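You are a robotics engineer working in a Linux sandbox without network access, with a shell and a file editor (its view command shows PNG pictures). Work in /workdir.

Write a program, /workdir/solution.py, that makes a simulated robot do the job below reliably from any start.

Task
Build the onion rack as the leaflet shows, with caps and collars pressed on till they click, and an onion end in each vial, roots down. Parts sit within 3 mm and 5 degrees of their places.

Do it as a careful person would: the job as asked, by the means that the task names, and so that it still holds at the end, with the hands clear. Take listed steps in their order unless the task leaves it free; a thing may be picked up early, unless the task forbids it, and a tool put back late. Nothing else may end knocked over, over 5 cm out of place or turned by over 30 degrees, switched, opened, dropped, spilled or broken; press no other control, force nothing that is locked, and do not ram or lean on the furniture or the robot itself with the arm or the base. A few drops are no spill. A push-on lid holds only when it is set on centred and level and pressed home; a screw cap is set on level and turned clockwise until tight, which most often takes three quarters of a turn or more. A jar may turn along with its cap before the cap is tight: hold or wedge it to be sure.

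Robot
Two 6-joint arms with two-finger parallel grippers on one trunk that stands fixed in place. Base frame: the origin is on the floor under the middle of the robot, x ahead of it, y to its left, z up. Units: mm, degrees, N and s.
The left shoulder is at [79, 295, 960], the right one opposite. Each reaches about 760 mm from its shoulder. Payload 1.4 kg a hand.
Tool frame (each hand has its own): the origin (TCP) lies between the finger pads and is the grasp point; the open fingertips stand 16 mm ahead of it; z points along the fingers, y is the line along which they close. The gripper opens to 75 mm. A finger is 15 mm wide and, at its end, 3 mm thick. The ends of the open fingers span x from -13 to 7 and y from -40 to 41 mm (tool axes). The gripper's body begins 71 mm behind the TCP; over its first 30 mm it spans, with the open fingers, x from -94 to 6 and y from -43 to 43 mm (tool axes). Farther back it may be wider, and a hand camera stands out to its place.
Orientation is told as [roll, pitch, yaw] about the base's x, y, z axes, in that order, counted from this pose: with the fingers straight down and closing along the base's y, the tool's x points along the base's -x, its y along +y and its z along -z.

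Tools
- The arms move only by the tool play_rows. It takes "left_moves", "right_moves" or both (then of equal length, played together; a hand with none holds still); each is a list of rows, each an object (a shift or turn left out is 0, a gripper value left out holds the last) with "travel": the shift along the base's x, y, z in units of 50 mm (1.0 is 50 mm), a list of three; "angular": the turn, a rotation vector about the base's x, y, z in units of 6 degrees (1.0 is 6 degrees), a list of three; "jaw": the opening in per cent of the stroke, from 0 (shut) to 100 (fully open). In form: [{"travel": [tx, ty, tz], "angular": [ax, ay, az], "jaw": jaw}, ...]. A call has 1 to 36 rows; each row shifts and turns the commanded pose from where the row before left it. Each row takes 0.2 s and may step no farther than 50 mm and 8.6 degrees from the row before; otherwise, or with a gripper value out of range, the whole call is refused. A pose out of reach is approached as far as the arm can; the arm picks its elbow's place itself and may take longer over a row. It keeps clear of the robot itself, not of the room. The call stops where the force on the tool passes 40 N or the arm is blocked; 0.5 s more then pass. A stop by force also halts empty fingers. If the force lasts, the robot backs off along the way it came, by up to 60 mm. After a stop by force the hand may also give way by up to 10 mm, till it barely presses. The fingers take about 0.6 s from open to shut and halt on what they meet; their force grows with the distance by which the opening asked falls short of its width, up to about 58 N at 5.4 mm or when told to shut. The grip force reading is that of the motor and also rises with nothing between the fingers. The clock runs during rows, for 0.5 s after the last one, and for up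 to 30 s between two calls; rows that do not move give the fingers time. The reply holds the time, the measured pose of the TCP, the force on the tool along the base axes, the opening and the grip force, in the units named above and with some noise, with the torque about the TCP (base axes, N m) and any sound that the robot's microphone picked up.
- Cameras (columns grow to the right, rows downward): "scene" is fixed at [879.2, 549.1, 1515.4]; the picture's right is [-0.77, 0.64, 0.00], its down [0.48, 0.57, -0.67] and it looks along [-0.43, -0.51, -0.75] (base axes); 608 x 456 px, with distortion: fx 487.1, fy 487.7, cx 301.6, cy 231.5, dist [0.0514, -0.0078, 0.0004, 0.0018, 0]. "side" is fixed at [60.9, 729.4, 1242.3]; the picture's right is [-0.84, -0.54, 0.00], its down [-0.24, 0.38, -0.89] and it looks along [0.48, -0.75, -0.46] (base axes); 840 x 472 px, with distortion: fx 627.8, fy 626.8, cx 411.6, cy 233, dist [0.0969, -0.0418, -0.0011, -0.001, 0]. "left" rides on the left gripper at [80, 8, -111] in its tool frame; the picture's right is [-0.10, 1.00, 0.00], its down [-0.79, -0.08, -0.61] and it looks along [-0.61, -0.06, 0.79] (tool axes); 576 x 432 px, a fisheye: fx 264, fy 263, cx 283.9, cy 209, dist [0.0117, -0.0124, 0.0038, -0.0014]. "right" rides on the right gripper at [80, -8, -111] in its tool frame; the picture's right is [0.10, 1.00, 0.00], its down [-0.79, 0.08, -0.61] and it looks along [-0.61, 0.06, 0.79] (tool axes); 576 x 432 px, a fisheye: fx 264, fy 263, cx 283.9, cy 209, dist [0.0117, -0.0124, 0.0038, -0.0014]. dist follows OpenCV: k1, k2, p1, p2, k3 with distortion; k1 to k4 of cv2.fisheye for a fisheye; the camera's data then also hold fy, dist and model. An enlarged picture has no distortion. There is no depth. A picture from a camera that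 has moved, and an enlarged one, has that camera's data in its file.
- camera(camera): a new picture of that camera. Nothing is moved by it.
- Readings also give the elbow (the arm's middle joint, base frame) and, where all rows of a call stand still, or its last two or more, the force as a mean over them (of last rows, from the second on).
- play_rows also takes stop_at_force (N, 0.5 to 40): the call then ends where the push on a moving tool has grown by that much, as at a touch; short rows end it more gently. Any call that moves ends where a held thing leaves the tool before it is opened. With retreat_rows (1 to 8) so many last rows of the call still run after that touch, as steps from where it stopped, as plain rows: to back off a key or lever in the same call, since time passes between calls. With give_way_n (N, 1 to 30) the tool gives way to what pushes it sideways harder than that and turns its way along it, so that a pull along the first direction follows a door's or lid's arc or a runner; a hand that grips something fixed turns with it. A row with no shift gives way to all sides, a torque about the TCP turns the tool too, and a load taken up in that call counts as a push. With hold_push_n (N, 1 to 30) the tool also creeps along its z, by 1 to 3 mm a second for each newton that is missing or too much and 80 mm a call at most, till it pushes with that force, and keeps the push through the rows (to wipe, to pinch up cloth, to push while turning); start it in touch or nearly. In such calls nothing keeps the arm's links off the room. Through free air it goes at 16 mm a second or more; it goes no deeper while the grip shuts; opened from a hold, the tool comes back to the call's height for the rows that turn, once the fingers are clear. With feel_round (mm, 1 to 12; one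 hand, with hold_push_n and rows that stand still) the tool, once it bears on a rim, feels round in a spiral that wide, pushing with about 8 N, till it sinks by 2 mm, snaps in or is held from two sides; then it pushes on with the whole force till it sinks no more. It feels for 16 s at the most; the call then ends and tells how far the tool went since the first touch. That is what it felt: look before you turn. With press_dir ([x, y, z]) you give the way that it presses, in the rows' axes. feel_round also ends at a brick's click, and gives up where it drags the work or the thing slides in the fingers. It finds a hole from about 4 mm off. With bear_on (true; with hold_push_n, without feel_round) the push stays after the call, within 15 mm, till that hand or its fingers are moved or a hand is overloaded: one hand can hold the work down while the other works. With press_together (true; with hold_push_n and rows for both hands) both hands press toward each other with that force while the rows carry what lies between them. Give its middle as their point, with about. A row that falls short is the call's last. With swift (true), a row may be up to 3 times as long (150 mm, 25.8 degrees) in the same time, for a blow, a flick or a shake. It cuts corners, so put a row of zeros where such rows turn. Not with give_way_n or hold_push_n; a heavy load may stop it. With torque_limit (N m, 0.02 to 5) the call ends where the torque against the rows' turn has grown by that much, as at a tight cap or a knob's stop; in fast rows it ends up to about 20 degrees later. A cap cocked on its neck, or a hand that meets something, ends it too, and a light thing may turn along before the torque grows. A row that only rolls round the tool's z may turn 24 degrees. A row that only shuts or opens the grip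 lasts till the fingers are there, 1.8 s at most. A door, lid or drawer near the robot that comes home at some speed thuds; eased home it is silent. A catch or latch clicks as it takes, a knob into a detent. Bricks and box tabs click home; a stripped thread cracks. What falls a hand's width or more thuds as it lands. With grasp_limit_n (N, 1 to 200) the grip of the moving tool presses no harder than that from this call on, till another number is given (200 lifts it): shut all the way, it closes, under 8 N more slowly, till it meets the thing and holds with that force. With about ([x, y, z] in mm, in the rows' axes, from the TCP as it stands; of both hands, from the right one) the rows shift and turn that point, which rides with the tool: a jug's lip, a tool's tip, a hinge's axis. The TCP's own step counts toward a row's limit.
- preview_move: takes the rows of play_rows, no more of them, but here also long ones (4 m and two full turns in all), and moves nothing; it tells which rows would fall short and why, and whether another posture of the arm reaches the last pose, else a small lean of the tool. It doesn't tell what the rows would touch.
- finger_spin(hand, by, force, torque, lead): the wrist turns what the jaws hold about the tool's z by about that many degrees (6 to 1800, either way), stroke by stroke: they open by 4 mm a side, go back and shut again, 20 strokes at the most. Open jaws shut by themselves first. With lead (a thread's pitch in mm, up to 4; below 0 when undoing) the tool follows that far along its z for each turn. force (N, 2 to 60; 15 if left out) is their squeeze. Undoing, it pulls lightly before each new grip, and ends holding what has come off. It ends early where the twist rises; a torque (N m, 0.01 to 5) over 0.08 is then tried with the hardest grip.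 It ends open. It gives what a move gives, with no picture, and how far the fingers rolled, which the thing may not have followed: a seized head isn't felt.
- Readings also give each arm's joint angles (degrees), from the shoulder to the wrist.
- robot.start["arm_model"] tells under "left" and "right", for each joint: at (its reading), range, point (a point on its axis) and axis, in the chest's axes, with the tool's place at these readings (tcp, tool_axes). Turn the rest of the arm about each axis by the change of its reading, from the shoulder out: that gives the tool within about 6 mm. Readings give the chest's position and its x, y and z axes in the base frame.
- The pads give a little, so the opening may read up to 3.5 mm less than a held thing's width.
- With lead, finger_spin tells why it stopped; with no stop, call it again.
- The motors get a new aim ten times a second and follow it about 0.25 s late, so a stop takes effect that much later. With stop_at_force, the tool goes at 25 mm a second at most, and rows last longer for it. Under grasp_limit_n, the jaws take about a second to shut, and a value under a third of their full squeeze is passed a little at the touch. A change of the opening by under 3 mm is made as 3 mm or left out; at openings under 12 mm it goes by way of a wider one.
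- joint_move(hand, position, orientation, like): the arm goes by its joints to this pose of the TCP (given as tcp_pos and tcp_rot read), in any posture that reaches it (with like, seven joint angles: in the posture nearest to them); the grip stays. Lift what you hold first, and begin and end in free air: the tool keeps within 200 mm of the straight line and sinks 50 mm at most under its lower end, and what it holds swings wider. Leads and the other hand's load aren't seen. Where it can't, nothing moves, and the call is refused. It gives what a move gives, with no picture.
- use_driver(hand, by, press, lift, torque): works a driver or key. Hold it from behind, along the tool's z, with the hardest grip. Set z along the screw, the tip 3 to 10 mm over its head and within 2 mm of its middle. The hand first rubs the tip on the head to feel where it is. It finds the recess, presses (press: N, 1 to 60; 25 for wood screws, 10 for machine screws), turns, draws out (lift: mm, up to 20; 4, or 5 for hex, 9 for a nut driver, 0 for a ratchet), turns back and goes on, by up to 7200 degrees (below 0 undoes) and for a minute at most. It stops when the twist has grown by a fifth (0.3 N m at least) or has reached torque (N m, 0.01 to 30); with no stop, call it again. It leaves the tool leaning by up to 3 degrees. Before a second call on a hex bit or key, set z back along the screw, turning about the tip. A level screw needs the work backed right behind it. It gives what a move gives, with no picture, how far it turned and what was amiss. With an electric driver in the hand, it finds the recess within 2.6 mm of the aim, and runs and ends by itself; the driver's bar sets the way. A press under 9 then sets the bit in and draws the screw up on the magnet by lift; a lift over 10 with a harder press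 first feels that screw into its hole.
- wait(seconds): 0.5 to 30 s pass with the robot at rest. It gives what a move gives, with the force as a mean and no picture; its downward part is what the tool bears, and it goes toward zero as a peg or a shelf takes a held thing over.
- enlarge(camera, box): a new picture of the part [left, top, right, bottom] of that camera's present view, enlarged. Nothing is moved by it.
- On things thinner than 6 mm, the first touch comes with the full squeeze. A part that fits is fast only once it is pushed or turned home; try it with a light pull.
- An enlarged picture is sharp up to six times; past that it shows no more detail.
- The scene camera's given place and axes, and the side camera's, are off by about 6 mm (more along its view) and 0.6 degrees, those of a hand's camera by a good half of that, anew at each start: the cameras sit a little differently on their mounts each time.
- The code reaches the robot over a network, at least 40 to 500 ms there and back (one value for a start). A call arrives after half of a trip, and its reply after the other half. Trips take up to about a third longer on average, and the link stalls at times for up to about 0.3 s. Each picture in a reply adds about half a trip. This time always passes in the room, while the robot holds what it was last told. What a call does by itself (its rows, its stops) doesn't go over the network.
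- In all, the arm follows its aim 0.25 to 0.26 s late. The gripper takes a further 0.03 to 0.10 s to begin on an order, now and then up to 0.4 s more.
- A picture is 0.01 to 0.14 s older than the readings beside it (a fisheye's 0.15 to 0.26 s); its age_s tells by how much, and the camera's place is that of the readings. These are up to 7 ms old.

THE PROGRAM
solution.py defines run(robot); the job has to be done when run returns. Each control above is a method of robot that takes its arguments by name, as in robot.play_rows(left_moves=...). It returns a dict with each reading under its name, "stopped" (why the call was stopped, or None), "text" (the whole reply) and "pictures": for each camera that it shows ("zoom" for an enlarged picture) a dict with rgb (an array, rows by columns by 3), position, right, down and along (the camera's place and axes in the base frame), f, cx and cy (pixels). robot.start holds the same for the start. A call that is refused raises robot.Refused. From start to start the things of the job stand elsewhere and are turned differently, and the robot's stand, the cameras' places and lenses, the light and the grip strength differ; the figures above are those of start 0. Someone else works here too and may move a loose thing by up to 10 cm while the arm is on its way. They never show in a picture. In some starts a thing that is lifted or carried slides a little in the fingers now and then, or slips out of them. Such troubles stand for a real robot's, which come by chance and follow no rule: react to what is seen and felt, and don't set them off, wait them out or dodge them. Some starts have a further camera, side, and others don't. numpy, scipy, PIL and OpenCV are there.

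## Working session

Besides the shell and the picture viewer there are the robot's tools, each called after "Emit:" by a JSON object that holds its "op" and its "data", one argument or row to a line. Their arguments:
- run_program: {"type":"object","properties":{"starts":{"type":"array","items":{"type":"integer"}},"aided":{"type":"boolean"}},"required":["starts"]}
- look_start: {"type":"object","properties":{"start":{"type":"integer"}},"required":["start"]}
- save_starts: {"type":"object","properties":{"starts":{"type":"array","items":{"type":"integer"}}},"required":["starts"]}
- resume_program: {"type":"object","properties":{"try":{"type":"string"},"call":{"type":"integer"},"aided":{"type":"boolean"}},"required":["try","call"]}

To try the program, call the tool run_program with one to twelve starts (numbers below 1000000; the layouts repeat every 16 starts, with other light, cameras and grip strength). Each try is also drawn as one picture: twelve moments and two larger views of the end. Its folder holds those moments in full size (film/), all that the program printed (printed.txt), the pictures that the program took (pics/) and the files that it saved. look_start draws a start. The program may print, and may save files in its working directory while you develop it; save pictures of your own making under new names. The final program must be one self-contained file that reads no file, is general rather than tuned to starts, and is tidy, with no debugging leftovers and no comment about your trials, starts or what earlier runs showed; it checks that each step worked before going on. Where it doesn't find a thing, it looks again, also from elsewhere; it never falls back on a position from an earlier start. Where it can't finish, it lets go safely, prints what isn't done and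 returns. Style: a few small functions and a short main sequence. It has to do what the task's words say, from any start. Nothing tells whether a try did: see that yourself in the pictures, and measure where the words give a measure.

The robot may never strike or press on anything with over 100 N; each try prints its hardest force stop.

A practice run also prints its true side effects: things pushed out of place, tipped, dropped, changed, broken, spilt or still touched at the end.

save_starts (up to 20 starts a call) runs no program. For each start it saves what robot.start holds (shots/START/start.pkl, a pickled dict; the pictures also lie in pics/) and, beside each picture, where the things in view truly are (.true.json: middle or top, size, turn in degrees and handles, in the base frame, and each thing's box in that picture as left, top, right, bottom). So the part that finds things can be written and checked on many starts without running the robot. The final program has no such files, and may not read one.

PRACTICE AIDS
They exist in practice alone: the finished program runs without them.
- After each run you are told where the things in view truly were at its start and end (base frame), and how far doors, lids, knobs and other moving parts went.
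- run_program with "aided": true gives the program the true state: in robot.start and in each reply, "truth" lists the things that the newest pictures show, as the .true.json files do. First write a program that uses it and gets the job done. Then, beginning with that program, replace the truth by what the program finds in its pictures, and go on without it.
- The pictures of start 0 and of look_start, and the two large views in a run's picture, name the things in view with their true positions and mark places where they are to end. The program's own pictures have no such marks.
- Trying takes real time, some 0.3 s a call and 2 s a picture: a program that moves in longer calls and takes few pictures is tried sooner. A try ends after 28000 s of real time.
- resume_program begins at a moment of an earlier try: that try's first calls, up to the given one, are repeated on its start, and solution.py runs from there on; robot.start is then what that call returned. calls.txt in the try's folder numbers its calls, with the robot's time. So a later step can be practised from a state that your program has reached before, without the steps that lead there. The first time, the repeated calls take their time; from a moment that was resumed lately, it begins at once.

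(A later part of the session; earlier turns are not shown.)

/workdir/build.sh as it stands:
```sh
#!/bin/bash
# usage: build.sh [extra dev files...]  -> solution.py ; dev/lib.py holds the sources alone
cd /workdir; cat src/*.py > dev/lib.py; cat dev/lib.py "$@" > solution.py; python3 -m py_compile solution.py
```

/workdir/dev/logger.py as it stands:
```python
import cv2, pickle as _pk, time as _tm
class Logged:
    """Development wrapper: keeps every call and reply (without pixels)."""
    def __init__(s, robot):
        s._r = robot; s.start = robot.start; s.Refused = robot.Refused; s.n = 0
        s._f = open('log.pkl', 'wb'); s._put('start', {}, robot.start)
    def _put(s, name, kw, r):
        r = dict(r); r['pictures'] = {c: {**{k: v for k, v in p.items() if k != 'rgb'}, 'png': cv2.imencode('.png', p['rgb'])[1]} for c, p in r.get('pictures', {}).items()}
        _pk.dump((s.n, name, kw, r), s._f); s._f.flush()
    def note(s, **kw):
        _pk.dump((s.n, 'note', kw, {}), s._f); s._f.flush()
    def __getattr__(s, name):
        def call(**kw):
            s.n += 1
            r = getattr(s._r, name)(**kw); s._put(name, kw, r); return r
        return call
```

```bash
cd /workdir && cat src/6_find.py src/7_survey.py
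```

```text
# ---------------------------------------------------------------- finding things

# How high the rail lies on its riser, and an onion in its cradle.
STANDS = {'rail': 12, 'onion': 13.5}


def colours(view):
    """Redness, greenness and brightness of each pixel, as logarithms relative to the table top. Red or green that is
    burnt out is taken to outdo the next channel as it does on the table."""
    if not hasattr(view, 'colours'):
        mix = np.float32([[1, 0, -1], [-0.5, 1, -0.5], [1 / 3, 1 / 3, 1 / 3]]).T
        rgb = cv2.GaussianBlur(view.rgb.astype(np.float32), (0, 0), 1.0)
        pixels = view.project(grid((400, 620), (-420, 350), 10, TABLE))
        values = sample(rgb, pixels)[view.shows(pixels)]
        values = np.log(values[values.max(1) <= max(248, np.percentile(values.max(1), 10))] + 6) @ mix
        table = np.median(values[values[:, 2] >= np.percentile(values[:, 2], 40)], axis=0) @ inv(mix)
        light = np.log(rgb + 6) - table
        for channel in 1, 0:
            burnt = (rgb[..., channel] > 248) & (rgb[..., 2] < 232)
            light[burnt, channel] = light[burnt, channel:channel + 2].max(1)
        view.colours = light @ mix
    return view.colours


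def spot_base(view, heights):
    """Ideas of the base's pose: the best places for a bluish dark rectangle with lighter surroundings."""
    for height, margin in product(heights, (0.1, 0.055)):
        points = grid((200, 800), (-450, 400), 5, height + 22)
        pixels = view.project(points)
        red, _, bright = np.moveaxis(sample(colours(view), pixels), 2, 0)
        slate = (((red < -2 * margin) & (bright < -3 * margin)) - 0.4) * view.shows(pixels)
        best = (-np.inf,)
        for yaw in range(0, 180, 5):
            distance = Thing('base', turn('z', yaw)).distance(grid((-190, 191), (-190, 191), 5, 14))
            merit = cv2.filter2D(slate, -1, (distance <= 0) - 0.7 * (distance > 10) * (distance < 30), borderType=0)
            best = max(best, (merit.max(), yaw, *points.reshape(-1, 3)[merit.argmax()]))
        yield shift(*best[2:4], height) @ turn('z', best[1])


def fit_base(view, guesses, parts=()):
    """The share of the base's edges that a picture confirms, and the base's pose, from the best of the guesses. The
    parts are those on it, in its axes."""
    fits = []
    for pose in guesses:
        rack = [Thing('base', pose), *(part.moved(pose) for part in parts)]
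        for spread, reach, turns in ([15] * 3 + [4] * 3, 45, range(-9, 10, 3)), *[([6] * 3 + [2] * 3, 10, [0])] * 2:
            share = refit(view, rack, (), shift(rack[0].middle), spread, reach, turns)
        fits.append((share, rack[0].pose))
        if share > 0.85:
            break
    return max(fits, key=lambda fit: fit[0])


def unexplained(view, known):
    """Where a picture shows neither the hand nor a known thing."""
    free = 1 - view.blind
    for thing in known:
        paint(free, view.project(thing.skin), 0, 3)
    return free


def nearness(view, points):
    return np.clip(2 - norm(points - view.eye, axis=-1) / 330, 0, 1)


def likeness(view, kind):
    """How much each pixel has a kind's colour, from 0 to 1."""
    red, green, bright = np.moveaxis(colours(view), 2, 0)
    if kind == 'table':
        return 1.0 * (red > -0.04) * (bright > -0.8)
    if kind == 'vial':
        return np.clip(-red / 0.06 - 0.5, 0, 1) * (bright > -0.6)
    if kind in ('collar', 'onion'):
        return np.clip((green - 0.06) / 0.35, 0, 1)
    return np.clip(red / 0.15 - 1.3, 0, 1) * ((green < -0.01) == (kind == 'cap'))


def vote(views, kind, points, known):
    """For points in space, the share of the views in which they have a kind's colour."""
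    votes = weights = 0
    for view in views:
        pixels = view.project(points)
        weight = sample(unexplained(view, known), pixels, outside=0) * nearness(view, points)
        votes, weights = votes + weight * sample(likeness(view, kind), pixels), weights + weight
    return votes / (weights + 0.15)


def colour_maps(views, kind, poses, known, cells):
    """For each pose over the origin, how well such a part on each cell fits the views' colours."""
    tall = Thing(kind, poses[0]).middle[2] > 30
    heights = (np.arange(6, 84, 15) if tall else np.arange(5, 24, 6.5))[:, None, None, None] * Z
    votes = vote(views, kind, cells + heights, known)
    half = 4 * int(np.abs(Thing(kind, poses[0]).skin[:, :2]).max() / 4 + 5)
    window = grid((-half, half + 1), (-half, half + 1), 4, 0) + heights
    for pose in poses:
        distance = Thing(kind, pose).distance(window)
        inside = np.clip(0.3 - distance / 3, 0, 1)
        if kind == 'onion':
            inside *= np.interp(carry(inv(pose), window)[..., 2], [30, 105], [-0.3, 1])
        around = (distance > 7) & (distance < 15) & inside.any(axis=(1, 2), keepdims=True)
        kernels = inside / np.abs(inside).sum() - around / around.sum()
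        yield sum(cv2.filter2D(layer, -1, kernel, borderType=0)
                  for layer, kernel in zip(votes, kernels) if kernel.any())


def edge_merit(view, poses, edges, free, blur, strong):
    """For each pose, the share of the edges that the view shows at all, and the share that it confirms."""
    points, directions = carry(poses, edges[0]), edges[1] @ np.swapaxes(poses[..., :3, :3], -1, -2)
    pixels, across = view.edge_pixels(points.reshape(-1, 3), directions.reshape(-1, 3))
    shown = sample(free, pixels, outside=0)
    confirmed = shown * np.clip(contrast(view.slopes(blur), pixels, across) / strong, -1, 1)
    return np.array([shown, confirmed]).reshape(2, len(poses), -1).mean(2)


def edge_maps(views, kind, poses, known, cells):
    """For each pose over the origin, how well such a round part on each cell fits the views' edges."""
    edges = [column[::6] for column in Thing('can', np.eye(4), SHAPES[kind]).edges([300, 0, 300])]
    for pose in poses:
        votes = weights = 0
        for view in views:
            near = nearness(view, cells) * view.shows(view.project(cells + 20 * Z))
            shares = np.zeros((2, *near.shape))
            if near.any():
                places = shift(cells[near > 0]) @ pose
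                ex, ey, _ = (inv(places) @ view.pose[:, 3])[:, :3].T
                places = places @ turn('z', np.degrees(np.arctan2(ey, ex)))
                shares[:, near > 0] = edge_merit(view, places, edges, unexplained(view, known), 1.3, 0.25)
            shares = ndimage.maximum_filter(shares, (1, 2, 2))
            votes, weights = votes + near * shares[1], weights + near * shares[0]
        yield votes / (weights + 0.7)


def candidates(views, kind, lying, known, table, stands):
    """Parts of a kind at the poses that the views speak for, each with its merit, the best first."""
    low, high = table.skin.min(0) + 12, table.skin.max(0) - 12
    cells = grid((low[0], high[0]), (low[1], high[1]), 4, TABLE)
    on_stand = np.all([stand.distance(cells - Z) > 0 for stand in stands], 0) != bool(stands)
    yaws = range(0, 360, 5) if lying else range(0, 180, 3) if kind == 'rail' else [0]
    poses = [raised(resting(kind, yaw, lying), height) for height in sorted({0, STANDS.get(kind, 0)}) for yaw in yaws]
    clear = kind == 'vial' and not lying
    maps = np.array(list((edge_maps if clear else colour_maps)(views, kind, poses, known, cells)))
    if lying or kind in STANDS:
        maps[:len(yaws)] *= ~on_stand
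        maps[len(yaws):] *= on_stand
    merit, best = maps.max(0), maps.argmax(0)
    merit *= np.min([thing.distance(cells + 14 * Z) for thing in known], 0) > 6
    peaks = np.argwhere((merit == ndimage.maximum_filter(merit, 9)) & (merit > 0.1))
    found = [(merit[i, j], Thing(kind, shift(cells[i, j]) @ poses[best[i, j]])) for i, j in peaks]
    return sorted(found, key=lambda candidate: -candidate[0])


def stands_round(part):
    return GRIPS[part.kind].headings is ROUND and not lies(part.kind, part.pose)


def yaws_of(part):
    """The turns at which to look for a part. A post's colours tell nothing about its turn."""
    return range(-45, 45, 9) if part.kind == 'post' else [0]


def confirm(views, part, others):
    """Fits a part in the views that show it best, and gives the share of its edges that they confirm."""
    def worth(view):
        points = part.skin
        shown = view.shows(view.project(points)) & ~np.any([other.hides(view.eye, points, 0) for other in others], 0)
        return shown.mean() ** 3 / norm(part.middle - view.eye)

    yaw = 0.01 if stands_round(part) else 3
    fits = [align(view, [part], shift(part.middle), [4, 4, 0.3, 0.01, 0.01, yaw], 7, others, yaws_of(part))
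            for view in sorted(views, key=worth)[-3:]]
    middle = np.median([part.moved(move).middle for move, _ in fits], axis=0)
    part.pose = max(fits, key=lambda fit: fit[1])[0] @ part.pose
    part.pose = shift(middle - part.middle) @ part.pose
    return np.mean([share for _, share in fits])


def find_parts(views, kind, count, known, table, stands, earlier):
    """Up to so many loose parts of a kind. One that an earlier look showed counts as if it were faintly seen."""
    rated = [(merit * confirm(views, part, known), part) for lying in {kind == 'onion', kind in LYING}
             for merit, part in candidates(views, kind, lying, known, table, stands)[:count + 3]]
    rated += [(0.2, part) for part in earlier if part.kind == kind]
    parts = []
    for merit, part in sorted(rated, key=lambda candidate: -candidate[0]):
        if merit > 0.16 and all(other.distance(np.vstack([part.skin, part.middle])).min() > -2 for other in parts):
            parts.append(part)
    return parts[:count]


def stands_under(part):
    """The H-shaped riser under the rail, or an onion's share of the cradle with its two forks."""
    if part.kind == 'rail':
        pose = level(part.pose)
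        bars = [Thing('bar', pose @ shift(x, 0, 0), [(9, 35, 0, 0, 4)]) for x in (-56, 56)]
        return [Thing('stand', pose, [(100, 35, 0, -2, 0), (56, 7, 0, 0, 4)]), *bars]
    pose = level(part.pose @ turn('y', -90))
    forks = [Thing('fork', pose @ shift(x, 0, 0), [(2, 11, 0, 0, 22)]) for x in (33, 98)]
    return [Thing('stand', pose @ shift(66, 0, 0), [(72, 30, 0, -2, 5)]), *forks]


def find_leaflet(views):
    """The leaning leaflet, by the edges of its board."""
    poses = np.array([shift(x, y, TABLE) @ turn('z', yaw) @ turn('y', 28)
                      for x in range(600, 860, 8) for y in range(-300, 200, 8) for yaw in range(-12, 13, 3)])
    corners = [(0, -212, 300), (0, -212, 0), (0, 212, 0), (0, 212, 300)]
    edges = joined(segment(corners[i - 1], corners[i], 35) for i in range(4))
    merit = sum(edge_merit(view, poses, edges, 1 - view.blind, 2, 0.5)[1] for view in views)
    return Thing('leaflet', poses[merit.argmax()])


def find_table(views, known):
    """A column through that part of the table top which is in reach, where its width best fits the table's colour."""
    cells, across = grid((170, 830), (-720, 560), 5, TABLE), TABLE_WIDTH // 5 + 1
    top = vote(views, 'table', cells, known) - 0.45
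    right = np.convolve(top.sum(0), np.ones(across), 'valid').argmax()
    x, y, _ = cells[top[:, right:right + across].sum(1).cumsum().argmin(), right] + 5 * X
    half = (830 - x) / 2, TABLE_WIDTH / 2
    return Thing('table', shift(x + half[0], y + half[1], TABLE), [(*half, 0, -100, 100)])


# ---------------------------------------------------------------- surveying the bench

# The spread, reach and turns with which to fit a part that may be caught askew over its seat.
ASKEW = [4, 4, 8, 5, 5, 2], 20, range(-6, 7, 2)


class Bench:
    """The arms, and what is known of the table, the rack so far, the loose parts and the fixtures round them. After a
    mishap, the focus is the spot that needs another look."""

    def __init__(self, robot):
        self.arms = [Arm(robot, side) for side in ('left', 'right')]
        self.table, self.focus, self.rack, self.loose = None, None, [], []
        self.fixtures = [Thing('platform', shift(0, 0, 700), [(165, 440, 0, 0, 150)])]

    def things(self, *but):
        return [thing for thing in self.rack + self.loose + self.fixtures if thing not in but]

    def seat(self, kind, x):
        return self.rack[0].pose @ shift(x, 0, SEATS[kind].height)

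    def vacant(self, kind):
        """The places along the base where a kind of part is still missing."""
        taken = [part.pose for part in self.rack if part.kind == kind]
        return [x for x in SEATS[kind].places if all(norm((pose - self.seat(kind, x))[:2, 3]) > 20 for pose in taken)]

    def ends(self, kind, *but):
        """The stops, one for each vacant place, at which a kind of part can be let go."""
        poses = [raised(self.seat(kind, x), SEATS[kind].drop) for x in self.vacant(kind)]
        return [rate(self.arms, kind, pose, self.things(*but)) for pose in poses]

    def carries(self, part):
        """Whether a loose part is caught on the rack."""
        return self.rack[0].distance(np.array([[*part.middle[:2], TABLE + 14]]))[0] < 0

    def set_rack(self, pose):
        """Takes the base, with all that is on it, to stand level at a pose."""
        motion = level(pose) @ inv(self.rack[0].pose)
        for part in self.rack:
            part.pose = motion @ part.pose

    def make_room(self, arm):
        for other in self.arms:
            if other is not arm:
                park(other, self.things())


def viewpoint(arm, target, heading, pitch, height, aside):
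    """A pose with the tool at the height from which the camera sees the target well above the fingers, or as near to
    that as the arm reaches."""
    pose = tool_pose([0, 0, height], heading, pitch)
    eye, sight = (pose @ arm.mount)[:3, 3], pose[:3, :3] @ [-0.3, aside, 0.95]
    pose = shift(target - eye - sight * (target[2] - eye[2]) / sight[2]) @ pose
    inward = (arm.foot[:3, 3] - pose[:3, 3]) * [1, 1, 0]
    poses = shift(np.outer(np.linspace(0, 0.4, 101), inward)) @ pose
    return poses[np.minimum(arm.solve(poses)[1], 10).argmax()]


def lookouts(arm):
    """Poses from which an arm's camera overlooks the table."""
    return [tool_pose([x, arm.sign * y, z], arm.sign * heading, pitch) for x, y, z, heading, pitch in
            [(420, 70, 970, -10, 18), (470, 310, 980, -5, 22), (350, 350, 950, 0, 0), (350, 130, 950, 0, 0)]]


def lookouts_on(arm, centre):
    """Poses from which an arm's camera sees a point on the table, in postures that differ widely, one of them with the
    elbow nearly straight."""
    way = (centre - arm.foot[:3, 3]) * [1, 1, 0]
    bearing = np.degrees(np.arctan2(way[1], way[0]))
    poses = [viewpoint(arm, centre, bearing + arm.sign * swing, pitch, TABLE + height, arm.sign * aside) for
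             swing, pitch, height, aside in [(-30, 10, 160, 0.2), (-25, 35, 160, -0.2), (0, 25, 230, 0),
                                             (45, 35, 160, 0.2), (45, 5, 170, -0.2)]]
    poses.insert(3, viewpoint(arm, centre + 0.3 * way, bearing, max(-3, (norm(way) - 490) / 6), TABLE + 170, 0))
    return [pose for pose in poses if arm.solve(pose)[1] > 3]


def calibrate(arm, base):
    """Calibrates an arm on the base, whose pose the first arm finds. Returns that pose and the views taken."""
    views, sightings, tips_found, seen = [], [], False, base
    poses = lookouts(arm)
    while poses:
        arm.glide(poses.pop(0), straight=False)
        tips_found = arm.find_fingertips()
        views.append(arm.look())
        guesses = [seen] if sightings else spot_base(views[-1], TABLE + np.array([0, 18, -18, 36, -36]))
        share, pose = fit_base(views[-1], guesses)
        if share < 0.75:
            continue
        if not sightings:
            seen = level(pose)
            poses += lookouts_on(arm, seen[:3, 3])
        sightings.append((views[-1].q, inv(pose) @ views[-1].pose))
        seen = arm.calibrate(sightings, level(seen))
    if len(sightings) < 3 or not tips_found:
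        raise Trouble(f'the {arm.side} arm could not calibrate itself on the base')
    base = level(seen) if base is None else base
    if base[:3, 0] @ seen[:3, 0] < 0:
        seen = seen @ turn('z', 180)
    arm.foot = base @ inv(seen) @ arm.shoulder
    for view in views:
        view.pose = arm.true(view.q) @ arm.mount
    return base, views


def take_stock(bench, views, earlier=()):
    """Finds the parts that are on the table."""
    known = bench.rack + [thing for thing in bench.fixtures if thing.kind == 'leaflet']
    stands = [thing for thing in bench.fixtures if thing.kind == 'stand']
    taken = [part.kind for part in bench.loose + [arm.load for arm in bench.arms if arm.load]]
    for kind in 'rail', 'post', 'cap', 'collar', 'onion', 'vial':
        count = len(bench.vacant(kind)) - taken.count(kind)
        if count > 0:
            bench.loose += find_parts(views, kind, count, known + bench.loose, bench.table, stands, earlier)
    if not stands:
        bench.fixtures += [stand for part in bench.loose if part.kind in STANDS for stand in stands_under(part)]


def survey(bench):
    """Calibrates the arms and finds everything on the table."""
    base, views = None, []
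    for arm in bench.arms:
        bench.make_room(arm)
        base, taken = calibrate(arm, base)
        views += taken
    bench.rack = [Thing('base', base)]
    leaflet = find_leaflet(views)
    bench.table = find_table(views, [*bench.rack, leaflet])
    wall = Thing('wall', shift(500, bench.table.skin[:, 1].min() - 110, TABLE), [(600, 100, 0, 0, 600)])
    behind = Thing('leaflet', level(leaflet.pose) @ shift(100, 0, 0), [(90, 212, 0, 0, 15)])
    bench.fixtures += [leaflet, behind, wall]
    take_stock(bench, views)


def tour(bench, arm, poses):
    """The views from those of the poses that the hand can get to, if need be a little higher."""
    bench.make_room(arm)
    for pose in poses:
        higher = shift(np.outer(np.arange(0, 120, 20), Z)) @ pose
        clear = (room(higher, bulk(arm), bench.things()).min(1) > 30) & (arm.solve(higher)[1] > 0)
        if clear.any():
            with suppress(Trouble):
                travel(arm, higher[clear.argmax()], bench.things())
                view = arm.look()
                if arm.load:
                    view.cover(arm.held.skin)
                else:
                    arm.jaw = 100.0
                yield view


def find_rack(bench, views):
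    """Finds the base, with all that is on it, standing level where it was or else anywhere."""
    base, *parts = bench.rack
    parts = [part.moved(inv(base.pose)) for part in parts]
    for anywhere in False, True:
        fits = []
        for view in views:
            guesses = [guess @ turn('z', 180 * (guess[:3, 0] @ base.pose[:3, 0] < 0))
                       for guess in (spot_base(view, [TABLE]) if anywhere else [base.pose])]
            share, pose = fit_base(view, guesses, parts)
            fits.append((share * (tilt_of(pose) < 2.5 and abs(pose[2, 3] - TABLE) < 8), pose))
        share, pose = max(fits, key=lambda fit: fit[0])
        if share > 0.55:
            return bench.set_rack(pose)


def find_on_rack(bench, views, kind):
    """Finds the parts of a kind that have slid into their places unseen, and the rail if it is caught on a peg."""
    for x in bench.vacant(kind) if SEATS[kind].free else []:
        seat = bench.seat(kind, x)
        part = Thing(kind, seat)
        fitted = kind == 'rail' and any(refit(view, [part], bench.rack, seat, *ASKEW, 0.7) >= 0.7 for view in views[:3])
        if confirm(views, part, bench.rack) > 0.65 and norm((part.pose - seat)[:3, 3]) < 7:
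            bench.rack.append(Thing(kind, seat))
        elif fitted:
            bench.loose.append(part)


def find_mouth(bench, vial):
    """Tells a fallen vial's mouth from its foot, by enlarged pictures."""
    ways = [Thing('vial', vial.pose), Thing('vial', vial.pose @ shift(0, 0, vial.height) @ turn('x', 180))]
    arm, shares = min(bench.arms, key=lambda arm: norm(arm.foot[:3, 3] - vial.middle)), np.zeros(2)
    for _ in tour(bench, arm, lookouts_on(arm, vial.middle)):
        view = arm.look(vial.skin)
        shares += [align(view, [way], shift(way.middle), [4, 4, 1, 0.3, 0.3, 3], 7, bench.things(vial))[1]
                   for way in ways]
    vial.pose = ways[shares.argmax()].pose


def look_again(bench, kind):
    """Surveys the table anew, and its focus most of all."""
    views, spot, bench.focus = [], np.r_[bench.focus, TABLE], None
    for arm in bench.arms:
        views += tour(bench, arm, lookouts(arm) + (lookouts_on(arm, spot) if arm.sign * spot[1] > -100 else []))
    if not views:
        raise Trouble('the hands cannot get to where they see the table')
    views.sort(key=lambda view: -view.shows(view.project(bench.rack[0].skin)).mean())
    earlier = [part for part in bench.loose if norm((part.skin - spot)[:, :2], axis=1).min() > 40]
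    bench.loose = []
    find_rack(bench, views[:4])
    find_on_rack(bench, views, kind)
    take_stock(bench, views, earlier)
    for part in bench.loose:
        if part.kind == 'vial' and lies('vial', part.pose):
            find_mouth(bench, part)
```

```bash
cd /workdir && cat src/8_handle.py src/9_job.py
```

```text
# ---------------------------------------------------------------- handling parts

SEEN = 0.4  # the share of its edges by which a thing counts as seen
# Some parts go straight down into their places. After a miss, the aim is nudged along the camera's line of sight, where
# it is least sure. The others are drawn in sideways, and after a miss that way is swung round.
NUDGES = {'rail': 2, 'cap': 2.5, 'onion': 0}
ATTEMPTS = [(0, 0), (0, 0), (40, -1), (-40, 1), (0, -2)]
LEANS = np.arange(-48, 49, 6)
# How a part may have swung about the line of the grip, rolled, or slid down, and how loosely it sits otherwise.
Slack = namedtuple('Slack', 'swings rolls slides spread', defaults=(range(-20, 21, 5), [0], [0], [3, 3, 1, 1, 1, 2]))
SLACKS = {
    'post': Slack(slides=(0, 7, 14)),
    'rail': Slack(range(-5, 36, 5), (0, -2, 2, -4, 4), spread=[3, 3, 1, 1.5, 1.5, 2]),
    'cap': Slack(),
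    'vial': Slack(slides=(0, 7, 14)),
    'collar': Slack(),
    'onion': Slack([0], spread=[3, 0.5, 1, 1, 1, 0.2]),
}


def look_round(arm, things, margin=12):
    return arm.look(None if things[0].kind == 'rail' else np.vstack([thing.skin for thing in things]), margin)


def lift(arm, height):
    arm.glide(raised(arm.pose, height), 10)
    arm.rest()


def attainable(arm, pose, things):
    return arm.solve(pose)[1] > -2 and room(pose, hand_balls(arm.gap), things).min() > -4


def line_up(bench, arm, part, grasp):
    """Brings the open fingers down round a loose part, and looks at it twice on the way."""
    others = bench.things(part)
    yaw = 0.01 if stands_round(part) else 4
    flat = part.kind in STANDS and room(part.pose @ grasp, hand_balls(0), []).min() < 4
    travel(arm, raised(part.pose @ grasp, 45), bench.things())
    for heights, reach, turns in ([22], 16, yaws_of(part)), ([9, -3 * flat], 3, [0]):
        view = look_round(arm, [part], 8 + 1.5 * reach)
        if refit(view, [part], others, shift(part.middle), [6, 6, 2, 0.3, 0.3, yaw], reach, turns, SEEN) < SEEN:
            raise Trouble(f'the {part.kind} is not where it was seen')
        if not attainable(arm, raised(part.pose @ grasp, 2), others):
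            raise Trouble(f'the {part.kind} cannot be gripped as planned')
        arm.descend(part.pose @ grasp, heights)
    for limit in 3.5, 4.5:  # friction in the joints may keep the hand high
        if (arm.pose - part.pose @ grasp)[2, 3] > limit:
            arm.descend(part.pose @ grasp, [-3 * flat])
    if (arm.pose - part.pose @ grasp)[2, 3] > 7:
        lift(arm, 45)
        raise Trouble(f'the fingers do not get down round the {part.kind}')


def pick(bench, arm, part, grasp):
    """Grips a loose part and lifts it."""
    grip = GRIPS[part.kind]
    by_end = abs(grasp[0, 3]) > 100
    gap = FULL_GAP if by_end else grip.gap
    bench.make_room(arm)
    arm.jaw = 100 * gap / FULL_GAP
    line_up(bench, arm, part, grasp)
    error = gap_between(np.eye(4), inv(arm.pose) @ part.pose @ grasp)
    arm.play([arm.target] * 6, gap=grip.shut, grasp_limit_n=200 if grip.shut else 60)
    if not arm.grips or all(abs(arm.gap + 1.5 - hold[4]) > 3.5 for hold in grip.holds):
        arm.play([arm.target] * 2, gap=gap)
        lift(arm, 35)
        raise Trouble(f'the fingers did not close properly on the {part.kind}')
    if part.kind == 'rail':  # the pads turn it square to themselves
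        grasp = displaced(grasp, np.r_[0, 0, 0, -wrap(yaw_of(grasp @ turn('z', 90)), 180) * Z])
    arm.load, arm.source = Thing(part.kind, twist(error * [1, 0, 1, 0, 1, 0]) @ inv(grasp)), part.pose
    bench.loose.remove(part)
    lift(arm, 30)


def release(arm):
    arm.relax()
    kind, arm.load = arm.load.kind, None
    arm.play([arm.target] * 2, gap=max(GRIPS[kind].gap, arm.gap + 15))
    lift(arm, 35)


def look_at_load(arm, view, others):
    """Corrects the load's pose in the hand from a picture, and tells whether it is seen. It turns most easily about
    the line of the grip, but a slim onion does not show that to the camera."""
    tool, slack, axes = view.pose @ inv(arm.mount), SLACKS[arm.load.kind], arm.load.pose[:3, :3].T
    changes = list(product(slack.slides, slack.rolls))
    guesses = [arm.load.moved(tool @ twist(np.r_[-slide * axes[2], roll * axes[1]])) for slide, roll in changes]
    pivot = tool @ shift(0, 0, 8) @ turn('x', 90)
    shares = [refit(view, [guess], others, pivot, slack.spread, 7, slack.swings) for guess in guesses]
    best = np.argmax(shares - np.abs(changes) @ [0.005, 0.03])
    if shares[best] >= SEEN:
        arm.load.pose = inv(tool) @ guesses[best].pose
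    return shares[best] >= SEEN


def tool_for(arm, goal, height=0, aside=(0, 0, 0), spin=(0, 0, 0)):
    """The tool's pose that has the load's foot at a height over its goal, moved aside and turned about that foot."""
    return displaced(raised(goal, height), np.r_[aside, spin]) @ inv(arm.load.pose)


def set_down(bench, arm, goal):
    """Puts the load down on the table, under a pose just over it."""
    travel(arm, tool_for(arm, goal, 25), bench.things())
    look_at_load(arm, look_round(arm, [arm.held]), bench.things())
    if not attainable(arm, tool_for(arm, goal, 5), bench.things()):
        raise Trouble(f'the {arm.load.kind} cannot be put down as it now sits in the hand')
    arm.descend(tool_for(arm, goal), [10, 3])
    arm.rest()
    arm.bear([(tool_for(arm, goal, -3), -1 * Z, 4)], np.zeros(3))
    bench.loose.append(Thing(arm.load.kind, raised(goal, -3)))
    release(arm)


def way_down(arm, pose, things):
    """What speaks against putting the load down at a pose, and its pose as it is let go. A low part may lean then, if
    the way it sits in the hand demands that."""
    grip, part = GRIPS[arm.load.kind], Thing(arm.load.kind, np.eye(4))
    leans = np.array([twist(np.r_[0, 0, 0, lean * arm.load.pose[1, :3]]) for lean in LEANS])
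    goals = (pose @ turn('z', grip.headings[:, :1] - grip.headings[0, 0]) @ leans).reshape(-1, 4, 4)
    skin = carry(pose, part.skin)
    goals[:, 2, 3] += skin[:, 2].min() - carry(goals, part.skin)[..., 2].min(1)
    costs = (strain(arm, raised(goals, 3) @ inv(arm.load.pose), grip.gap, things)
             + np.resize(LEANS * part.height / 100, len(goals)) ** 2
             + 100 * np.exp(-min(thing.distance(skin).min() for thing in things) / 4))
    return costs.min(), goals[costs.argmin()]


def put_away(bench, arm):
    """Puts the load down, or back, where that and its way on to the rack are easiest."""
    kind, things = arm.load.kind, bench.things()
    ends, options = bench.ends(kind), []
    for pose in free_poses([arm], kind, lies(kind, arm.source), bench.table, things, 4) + [raised(arm.source, 3)]:
        cost, goal = way_down(arm, pose, things)
        if np.isfinite(cost):
            stop = rate(bench.arms, kind, pose, things)
            options.append((cost + min([best_move(kind, stop, end).cost for end in ends] + [40]), pose, goal))
    if not options:
        raise Trouble(f'there is no room to put the {kind} down')
    _, pose, goal = min(options, key=lambda option: option[0])
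    bench.make_room(arm)
    set_down(bench, arm, goal)
    bench.loose[-1].pose = raised(pose, -3)


def sight(bench, arm, goal, reach):
    """Corrects what is known of the load and of the rack by a look at both. Returns where the goal, which is given in
    the base's axes, then lies."""
    kind, seat = arm.load.kind, SEATS[arm.load.kind]
    mouth = Thing('mouth', raised(bench.rack[0].pose @ goal, seat.mouth), [(28, 28, 0, -10, 0)])
    view = look_round(arm, [arm.held, mouth])
    if not look_at_load(arm, view, bench.rack):
        raise Trouble(f'the {kind} is not in the hand as it was gripped')
    if kind == 'onion':
        view = look_round(arm, [mouth], 80)
    pivot, spread = shift(mouth.pose[:3, 3]), [4, 4, 3, 0.5, 0.5, 1]
    share = refit(view, bench.rack, [arm.held], pivot, spread, reach, (0, -1.5, 1.5), SEEN)
    if share < SEEN and (kind != 'onion' or view.shows(view.project(mouth.skin)).mean() > 0.7):
        raise Trouble('the rack is not where it was seen')
    place = bench.rack[0].pose @ goal
    if not attainable(arm, tool_for(arm, place, max(0, seat.free - 3)), bench.things()):
        raise Trouble(f'the {kind} cannot be put in as it now sits in the hand')
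    return place


def height_over(arm, goal):
    """How far the load's highest end is over its goal."""
    return (arm.held.skin - Thing(arm.load.kind, goal).skin)[:, 2].max()


def way_in(arm, goal, swing):
    """The level direction in which the load's foot is drawn into its hole, or zeros if it is to go straight down."""
    if arm.load.kind in NUDGES:
        return np.zeros(3)
    way = turn('z', swing)[:3, :3] @ (arm.foot - goal)[:3, 3] * [1, 1, 0]
    if arm.load.kind == 'post':
        way = max((goal[:3, :3] @ [a, b, 0] for a in (-1, 1) for b in (-1, 1)), key=way.dot) * [1, 1, 0]
    return way / norm(way)


def slanted(arm, goal, way, height):
    """The tool's pose that has the load's foot at a height, a little short of its hole, its leading edge dipped."""
    return tool_for(arm, goal, height, -7 * way, 8 * np.cross(Z, way))


def enter(arm, goal, way):
    """Lowers the load's foot into the mouth of its hole. A dipped edge is drawn against the hole's wall first."""
    seat = SEATS[arm.load.kind]
    start = slanted(arm, goal, way, seat.mouth)
    arm.descend(start, [9, 4.5])
    arm.rest()
    if way.any():
        steps = [(start, -2 * Z, 4), (raised(shift(7 * way) @ start, -1), 2 * way - 2.5 * Z, 6),
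                 (tool_for(arm, goal, seat.mouth - 3), 1.5 * way - 2.5 * Z, 5)]
    else:
        steps = [(raised(start, -3), 0 * Z, 3)]
    arm.bear(steps + [(tool_for(arm, goal, max(0, seat.mouth - 12)), -2 * Z, 4)], arm.load.pose[:3, 3])
    return height_over(arm, goal) < seat.entered


def sink(arm, goal):
    """Lowers a part that has entered its hole, and rocks it about the hole's mouth if it catches."""
    seat = SEATS[arm.load.kind]
    mouth = shift(goal[:3, 3] + (seat.mouth - 6) * Z)
    for rock in 0, 2, 3.5:
        steps, height = [], height_over(arm, goal)
        if rock:
            for angle in np.arange(20) * 40:
                cone = twist(np.r_[0, 0, 0, min(1, angle / 360) * rock * turn('z', angle)[:3, 0]])
                steps.append((mouth @ cone @ inv(mouth) @ tool_for(arm, goal, height - 3), -2.5 * Z, 1))
        elif height > seat.drop + 25:
            steps.append((tool_for(arm, goal, seat.drop + 14), 0 * Z, 10))
        push = 0 if seat.drop else -2
        arm.bear(steps + [(tool_for(arm, goal, seat.drop + 2), push * Z, 5)], arm.load.pose[:3, 3])
        if height_over(arm, goal) < seat.free:
            return True
    return False


def press(arm, goal):
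    """Presses the load home, harder and harder until it clicks."""
    foot, pose = arm.load.pose[:3, 3], arm.pose
    for force in 12, 19, 26, 32:
        if arm.clicks or not arm.bear([(pose, -force * Z, 4), (pose, -force * Z, 2)], foot):
            break
    arm.bear([(pose, -2 * Z, 5)], foot)
    return arm.clicks > 0


def check_seat(bench, arm, part):
    """Looks at a part that has been put in. Counts it to the rack or, if it is not seated, to the loose parts."""
    place = inv(bench.rack[0].pose) @ part.pose
    for search in ([0.5, 0.5, 4, 2, 2, 0.5], 8), ASKEW:
        view = look_round(arm, [part])
        sure = refit(view, bench.rack, [part], shift(part.middle), [3, 3, 2, 0.5, 0.5, 1], 5, least=SEEN) > 0.5
        part.pose = bench.rack[0].pose @ place
        seen = Thing(part.kind, part.pose)
        share = refit(view, [seen], bench.rack, shift(part.pose[:3, 3]), *search)
        if sure and share > 0.55 and norm(seen.middle - part.middle) < (6 if part.kind == 'onion' else 3.5):
            return bench.rack.append(part)
        lift(arm, 20)
    if not sure or share < 0.65:
        raise Trouble(f'the {part.kind} is not to be seen in its place')
    bench.loose.append(seen)


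def insert(bench, arm, goal):
    """Sets the load into its place on the rack and lets go of it. An onion gets one attempt for each grip, since a miss
    may swing it in the fingers unseen."""
    kind, seat, place = arm.load.kind, SEATS[arm.load.kind], goal
    goal = inv(bench.rack[0].pose) @ goal
    arm.clicks = 0
    travel(arm, slanted(arm, place, way_in(arm, place, 0), seat.hover), bench.things())
    for attempt, (swing, nudge) in enumerate(ATTEMPTS[:1] if kind == 'onion' else ATTEMPTS):
        way, aside = way_in(arm, place, swing), shift(nudge * NUDGES.get(kind, 0) * np.cross(arm.pose[:3, 1], Z))
        if attempt:
            arm.glide(slanted(arm, aside @ place, way, seat.hover), 10)
        place = sight(bench, arm, goal, 10 if kind == 'onion' else 18)
        arm.descend(slanted(arm, aside @ place, way, seat.mouth), [(seat.hover - seat.mouth) / 2 + 1])
        place = sight(bench, arm, goal, 4)
        if (enter(arm, aside @ place, way) or arm.clicks) and (sink if seat.free else press)(arm, place):
            release(arm)
            part = Thing(kind, place)
            return check_seat(bench, arm, part) if seat.free else bench.rack.append(part)
        arm.relax()
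        lift(arm, seat.mouth + 16 - height_over(arm, place))
    raise Trouble(f'the {kind} does not go into its place')


def stands_true(bench, arm, onion):
    """Looks whether an onion stands upright in the middle of its vial, along the line in which the fingers close."""
    view = look_round(arm, [onion])
    sure = refit(view, bench.rack, (), shift(onion.middle), [4, 4, 3, 0.5, 0.5, 1], 10, (0, -1.5, 1.5), SEEN) > 0.5
    seen, opaque = Thing('onion', onion.pose), [part for part in bench.rack if part.kind not in ('vial', 'onion')]
    share = refit(view, [seen], opaque, shift(onion.middle), [2, 2, 1, 3, 3, 0.01], 3)
    off, lean = np.array([seen.middle - onion.middle, seen.pose[:3, 2] - onion.pose[:3, 2]]) @ arm.pose[:3, 1]
    return sure and share > SEEN and abs(off) < 1.8 and abs(np.degrees(lean)) < 2.5


def straighten(bench, onion, heading):
    """Pinches an onion's top lightly over the middle of its vial till, seen from a heading, it stands true."""
    bench.set_rack(bench.rack[0].pose)
    grip, headings = GRIPS['onion'], heading + yaw_of(inv(onion.pose) @ bench.rack[0].pose) + np.array([[0], [180]])
    pinches = (tool_pose([0, 0, 113], headings, np.arange(10, 61, 5)) @ shift(0, 0, -8)).reshape(-1, 4, 4)
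    costs = {arm: strain(arm, onion.pose @ pinches, grip.gap, bench.things(onion)) for arm in bench.arms}
    arm = min(costs, key=lambda arm: costs[arm].min())
    if not np.isfinite(costs[arm].min()):
        return False
    pinch = pinches[costs[arm].argmin()]
    bench.make_room(arm)
    arm.jaw = 100 * grip.gap / FULL_GAP
    travel(arm, raised(onion.pose @ pinch, 38), bench.things())
    for _ in range(8):
        if stands_true(bench, arm, onion):
            return True
        arm.descend(onion.pose @ pinch, [20, 8, 0])
        arm.play([arm.target] * 6, gap=0, grasp_limit_n=3)
        arm.play([arm.target] * 2, gap=grip.gap)
        lift(arm, 38)
    return stands_true(bench, arm, onion)


# ---------------------------------------------------------------- the job

DETOUR = 8
QUARTERS = [(450, 250), (450, -300), (620, -200), (620, 150)]


def plan(bench, kind):
    """The easiest next move for a loose part of a kind: the part, the move, and whether it ends on the rack. One that
    is caught on the rack goes first. If no grasp suits both ends of its way, a part is first put down elsewhere."""
    arms, things, drop = bench.arms, bench.things(), SEATS[kind].drop
    starts = {part: rate(arms, kind, part.pose, bench.things(part)) for part in bench.loose if part.kind == kind}
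    if not starts:
        raise Trouble(f'no loose {kind} is to be seen')
    caught = [part for part in starts if bench.carries(part)]
    starts = {part: starts[part] for part in caught or starts}
    ends, options = bench.ends(kind, *caught), []
    for (part, start), end in product(starts.items(), ends):
        move = best_move(kind, start, end)
        options.append((move.cost, part, move._replace(goal=raised(move.goal, -drop)), True))
    if min(option[0] for option in options) > 3 * DETOUR:
        for pose in free_poses(arms, kind, any(lies(kind, part.pose) for part in starts), bench.table, things, 12):
            stop = rate(arms, kind, pose, things)
            onward = min(best_move(kind, stop, end).cost for end in ends)
            for part, start in starts.items():
                move = best_move(kind, start, stop)
                options.append((move.cost + onward + DETOUR, part, move, False))
    cost, *choice = min(options, key=lambda option: option[0])
    if not np.isfinite(cost):
        raise Trouble(f'no hand can take the next {kind} to its place')
    return choice


def advance(bench, kind):
    """Makes the next move with a part of a kind, and remembers the tool's pose if that goes wrong."""
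    bench.set_rack(bench.rack[0].pose)
    part, move, final = plan(bench, kind)
    pose = part.pose @ move.grasp
    try:
        pick(bench, move.arm, part, move.grasp)
        pose = move.goal @ move.grasp
        (insert if final else set_down)(bench, move.arm, move.goal)
    except Trouble:
        move.arm.mishaps.append(pose)
        bench.focus = move.arm.pose[:2, 3]
        raise


def empty_hands(bench):
    for arm in bench.arms:
        if arm.load:
            put_away(bench, arm)


def install(bench, kind):
    """Puts all parts of a kind onto the rack. After each mishap it looks round again."""
    for attempt in range(6 + 3 * len(SEATS[kind].places)):
        try:
            if bench.focus is not None:
                look_again(bench, kind)
                empty_hands(bench)
            if bench.vacant(kind):
                advance(bench, kind)
            if not bench.vacant(kind):
                return
        except Trouble as trouble:
            print(f'Looking again: {trouble}.')
            if bench.focus is None:
                bench.focus = QUARTERS[attempt % 4]
    raise Trouble(f'not every {kind} could be put in')


def true_up(bench):
    """Makes sure, from two sides, that each onion stands upright in the middle of its vial."""
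    onions = [part for part in bench.rack if part.kind == 'onion']
    if not all([straighten(bench, onion, heading) for heading, onion in product((45, 135), onions)]):
        raise Trouble('an onion is not seen to stand upright in the middle of its vial')


def run(robot):
    bench = Bench(robot)
    try:
        survey(bench)
        for kind in SEATS:
            install(bench, kind)
        true_up(bench)
        print('The rack is built.')
    except (Trouble, robot.Refused) as trouble:
        missing = [f'{len(bench.vacant(kind))} x {kind}' for kind in SEATS if bench.vacant(kind)]
        print(f'Not done, because {trouble}. Still to be put in: {", ".join(missing) or "nothing"}.')
        for _ in range(3):
            with suppress(Trouble, robot.Refused):
                empty_hands(bench)
    for arm in bench.arms:
        with suppress(Trouble, robot.Refused):
            park(arm, bench.things())
```

```bash
cd /workdir && ./build.sh dev/logger.py dev/hooks.py dev/exp_vial.py
```

```text
(no output)
```

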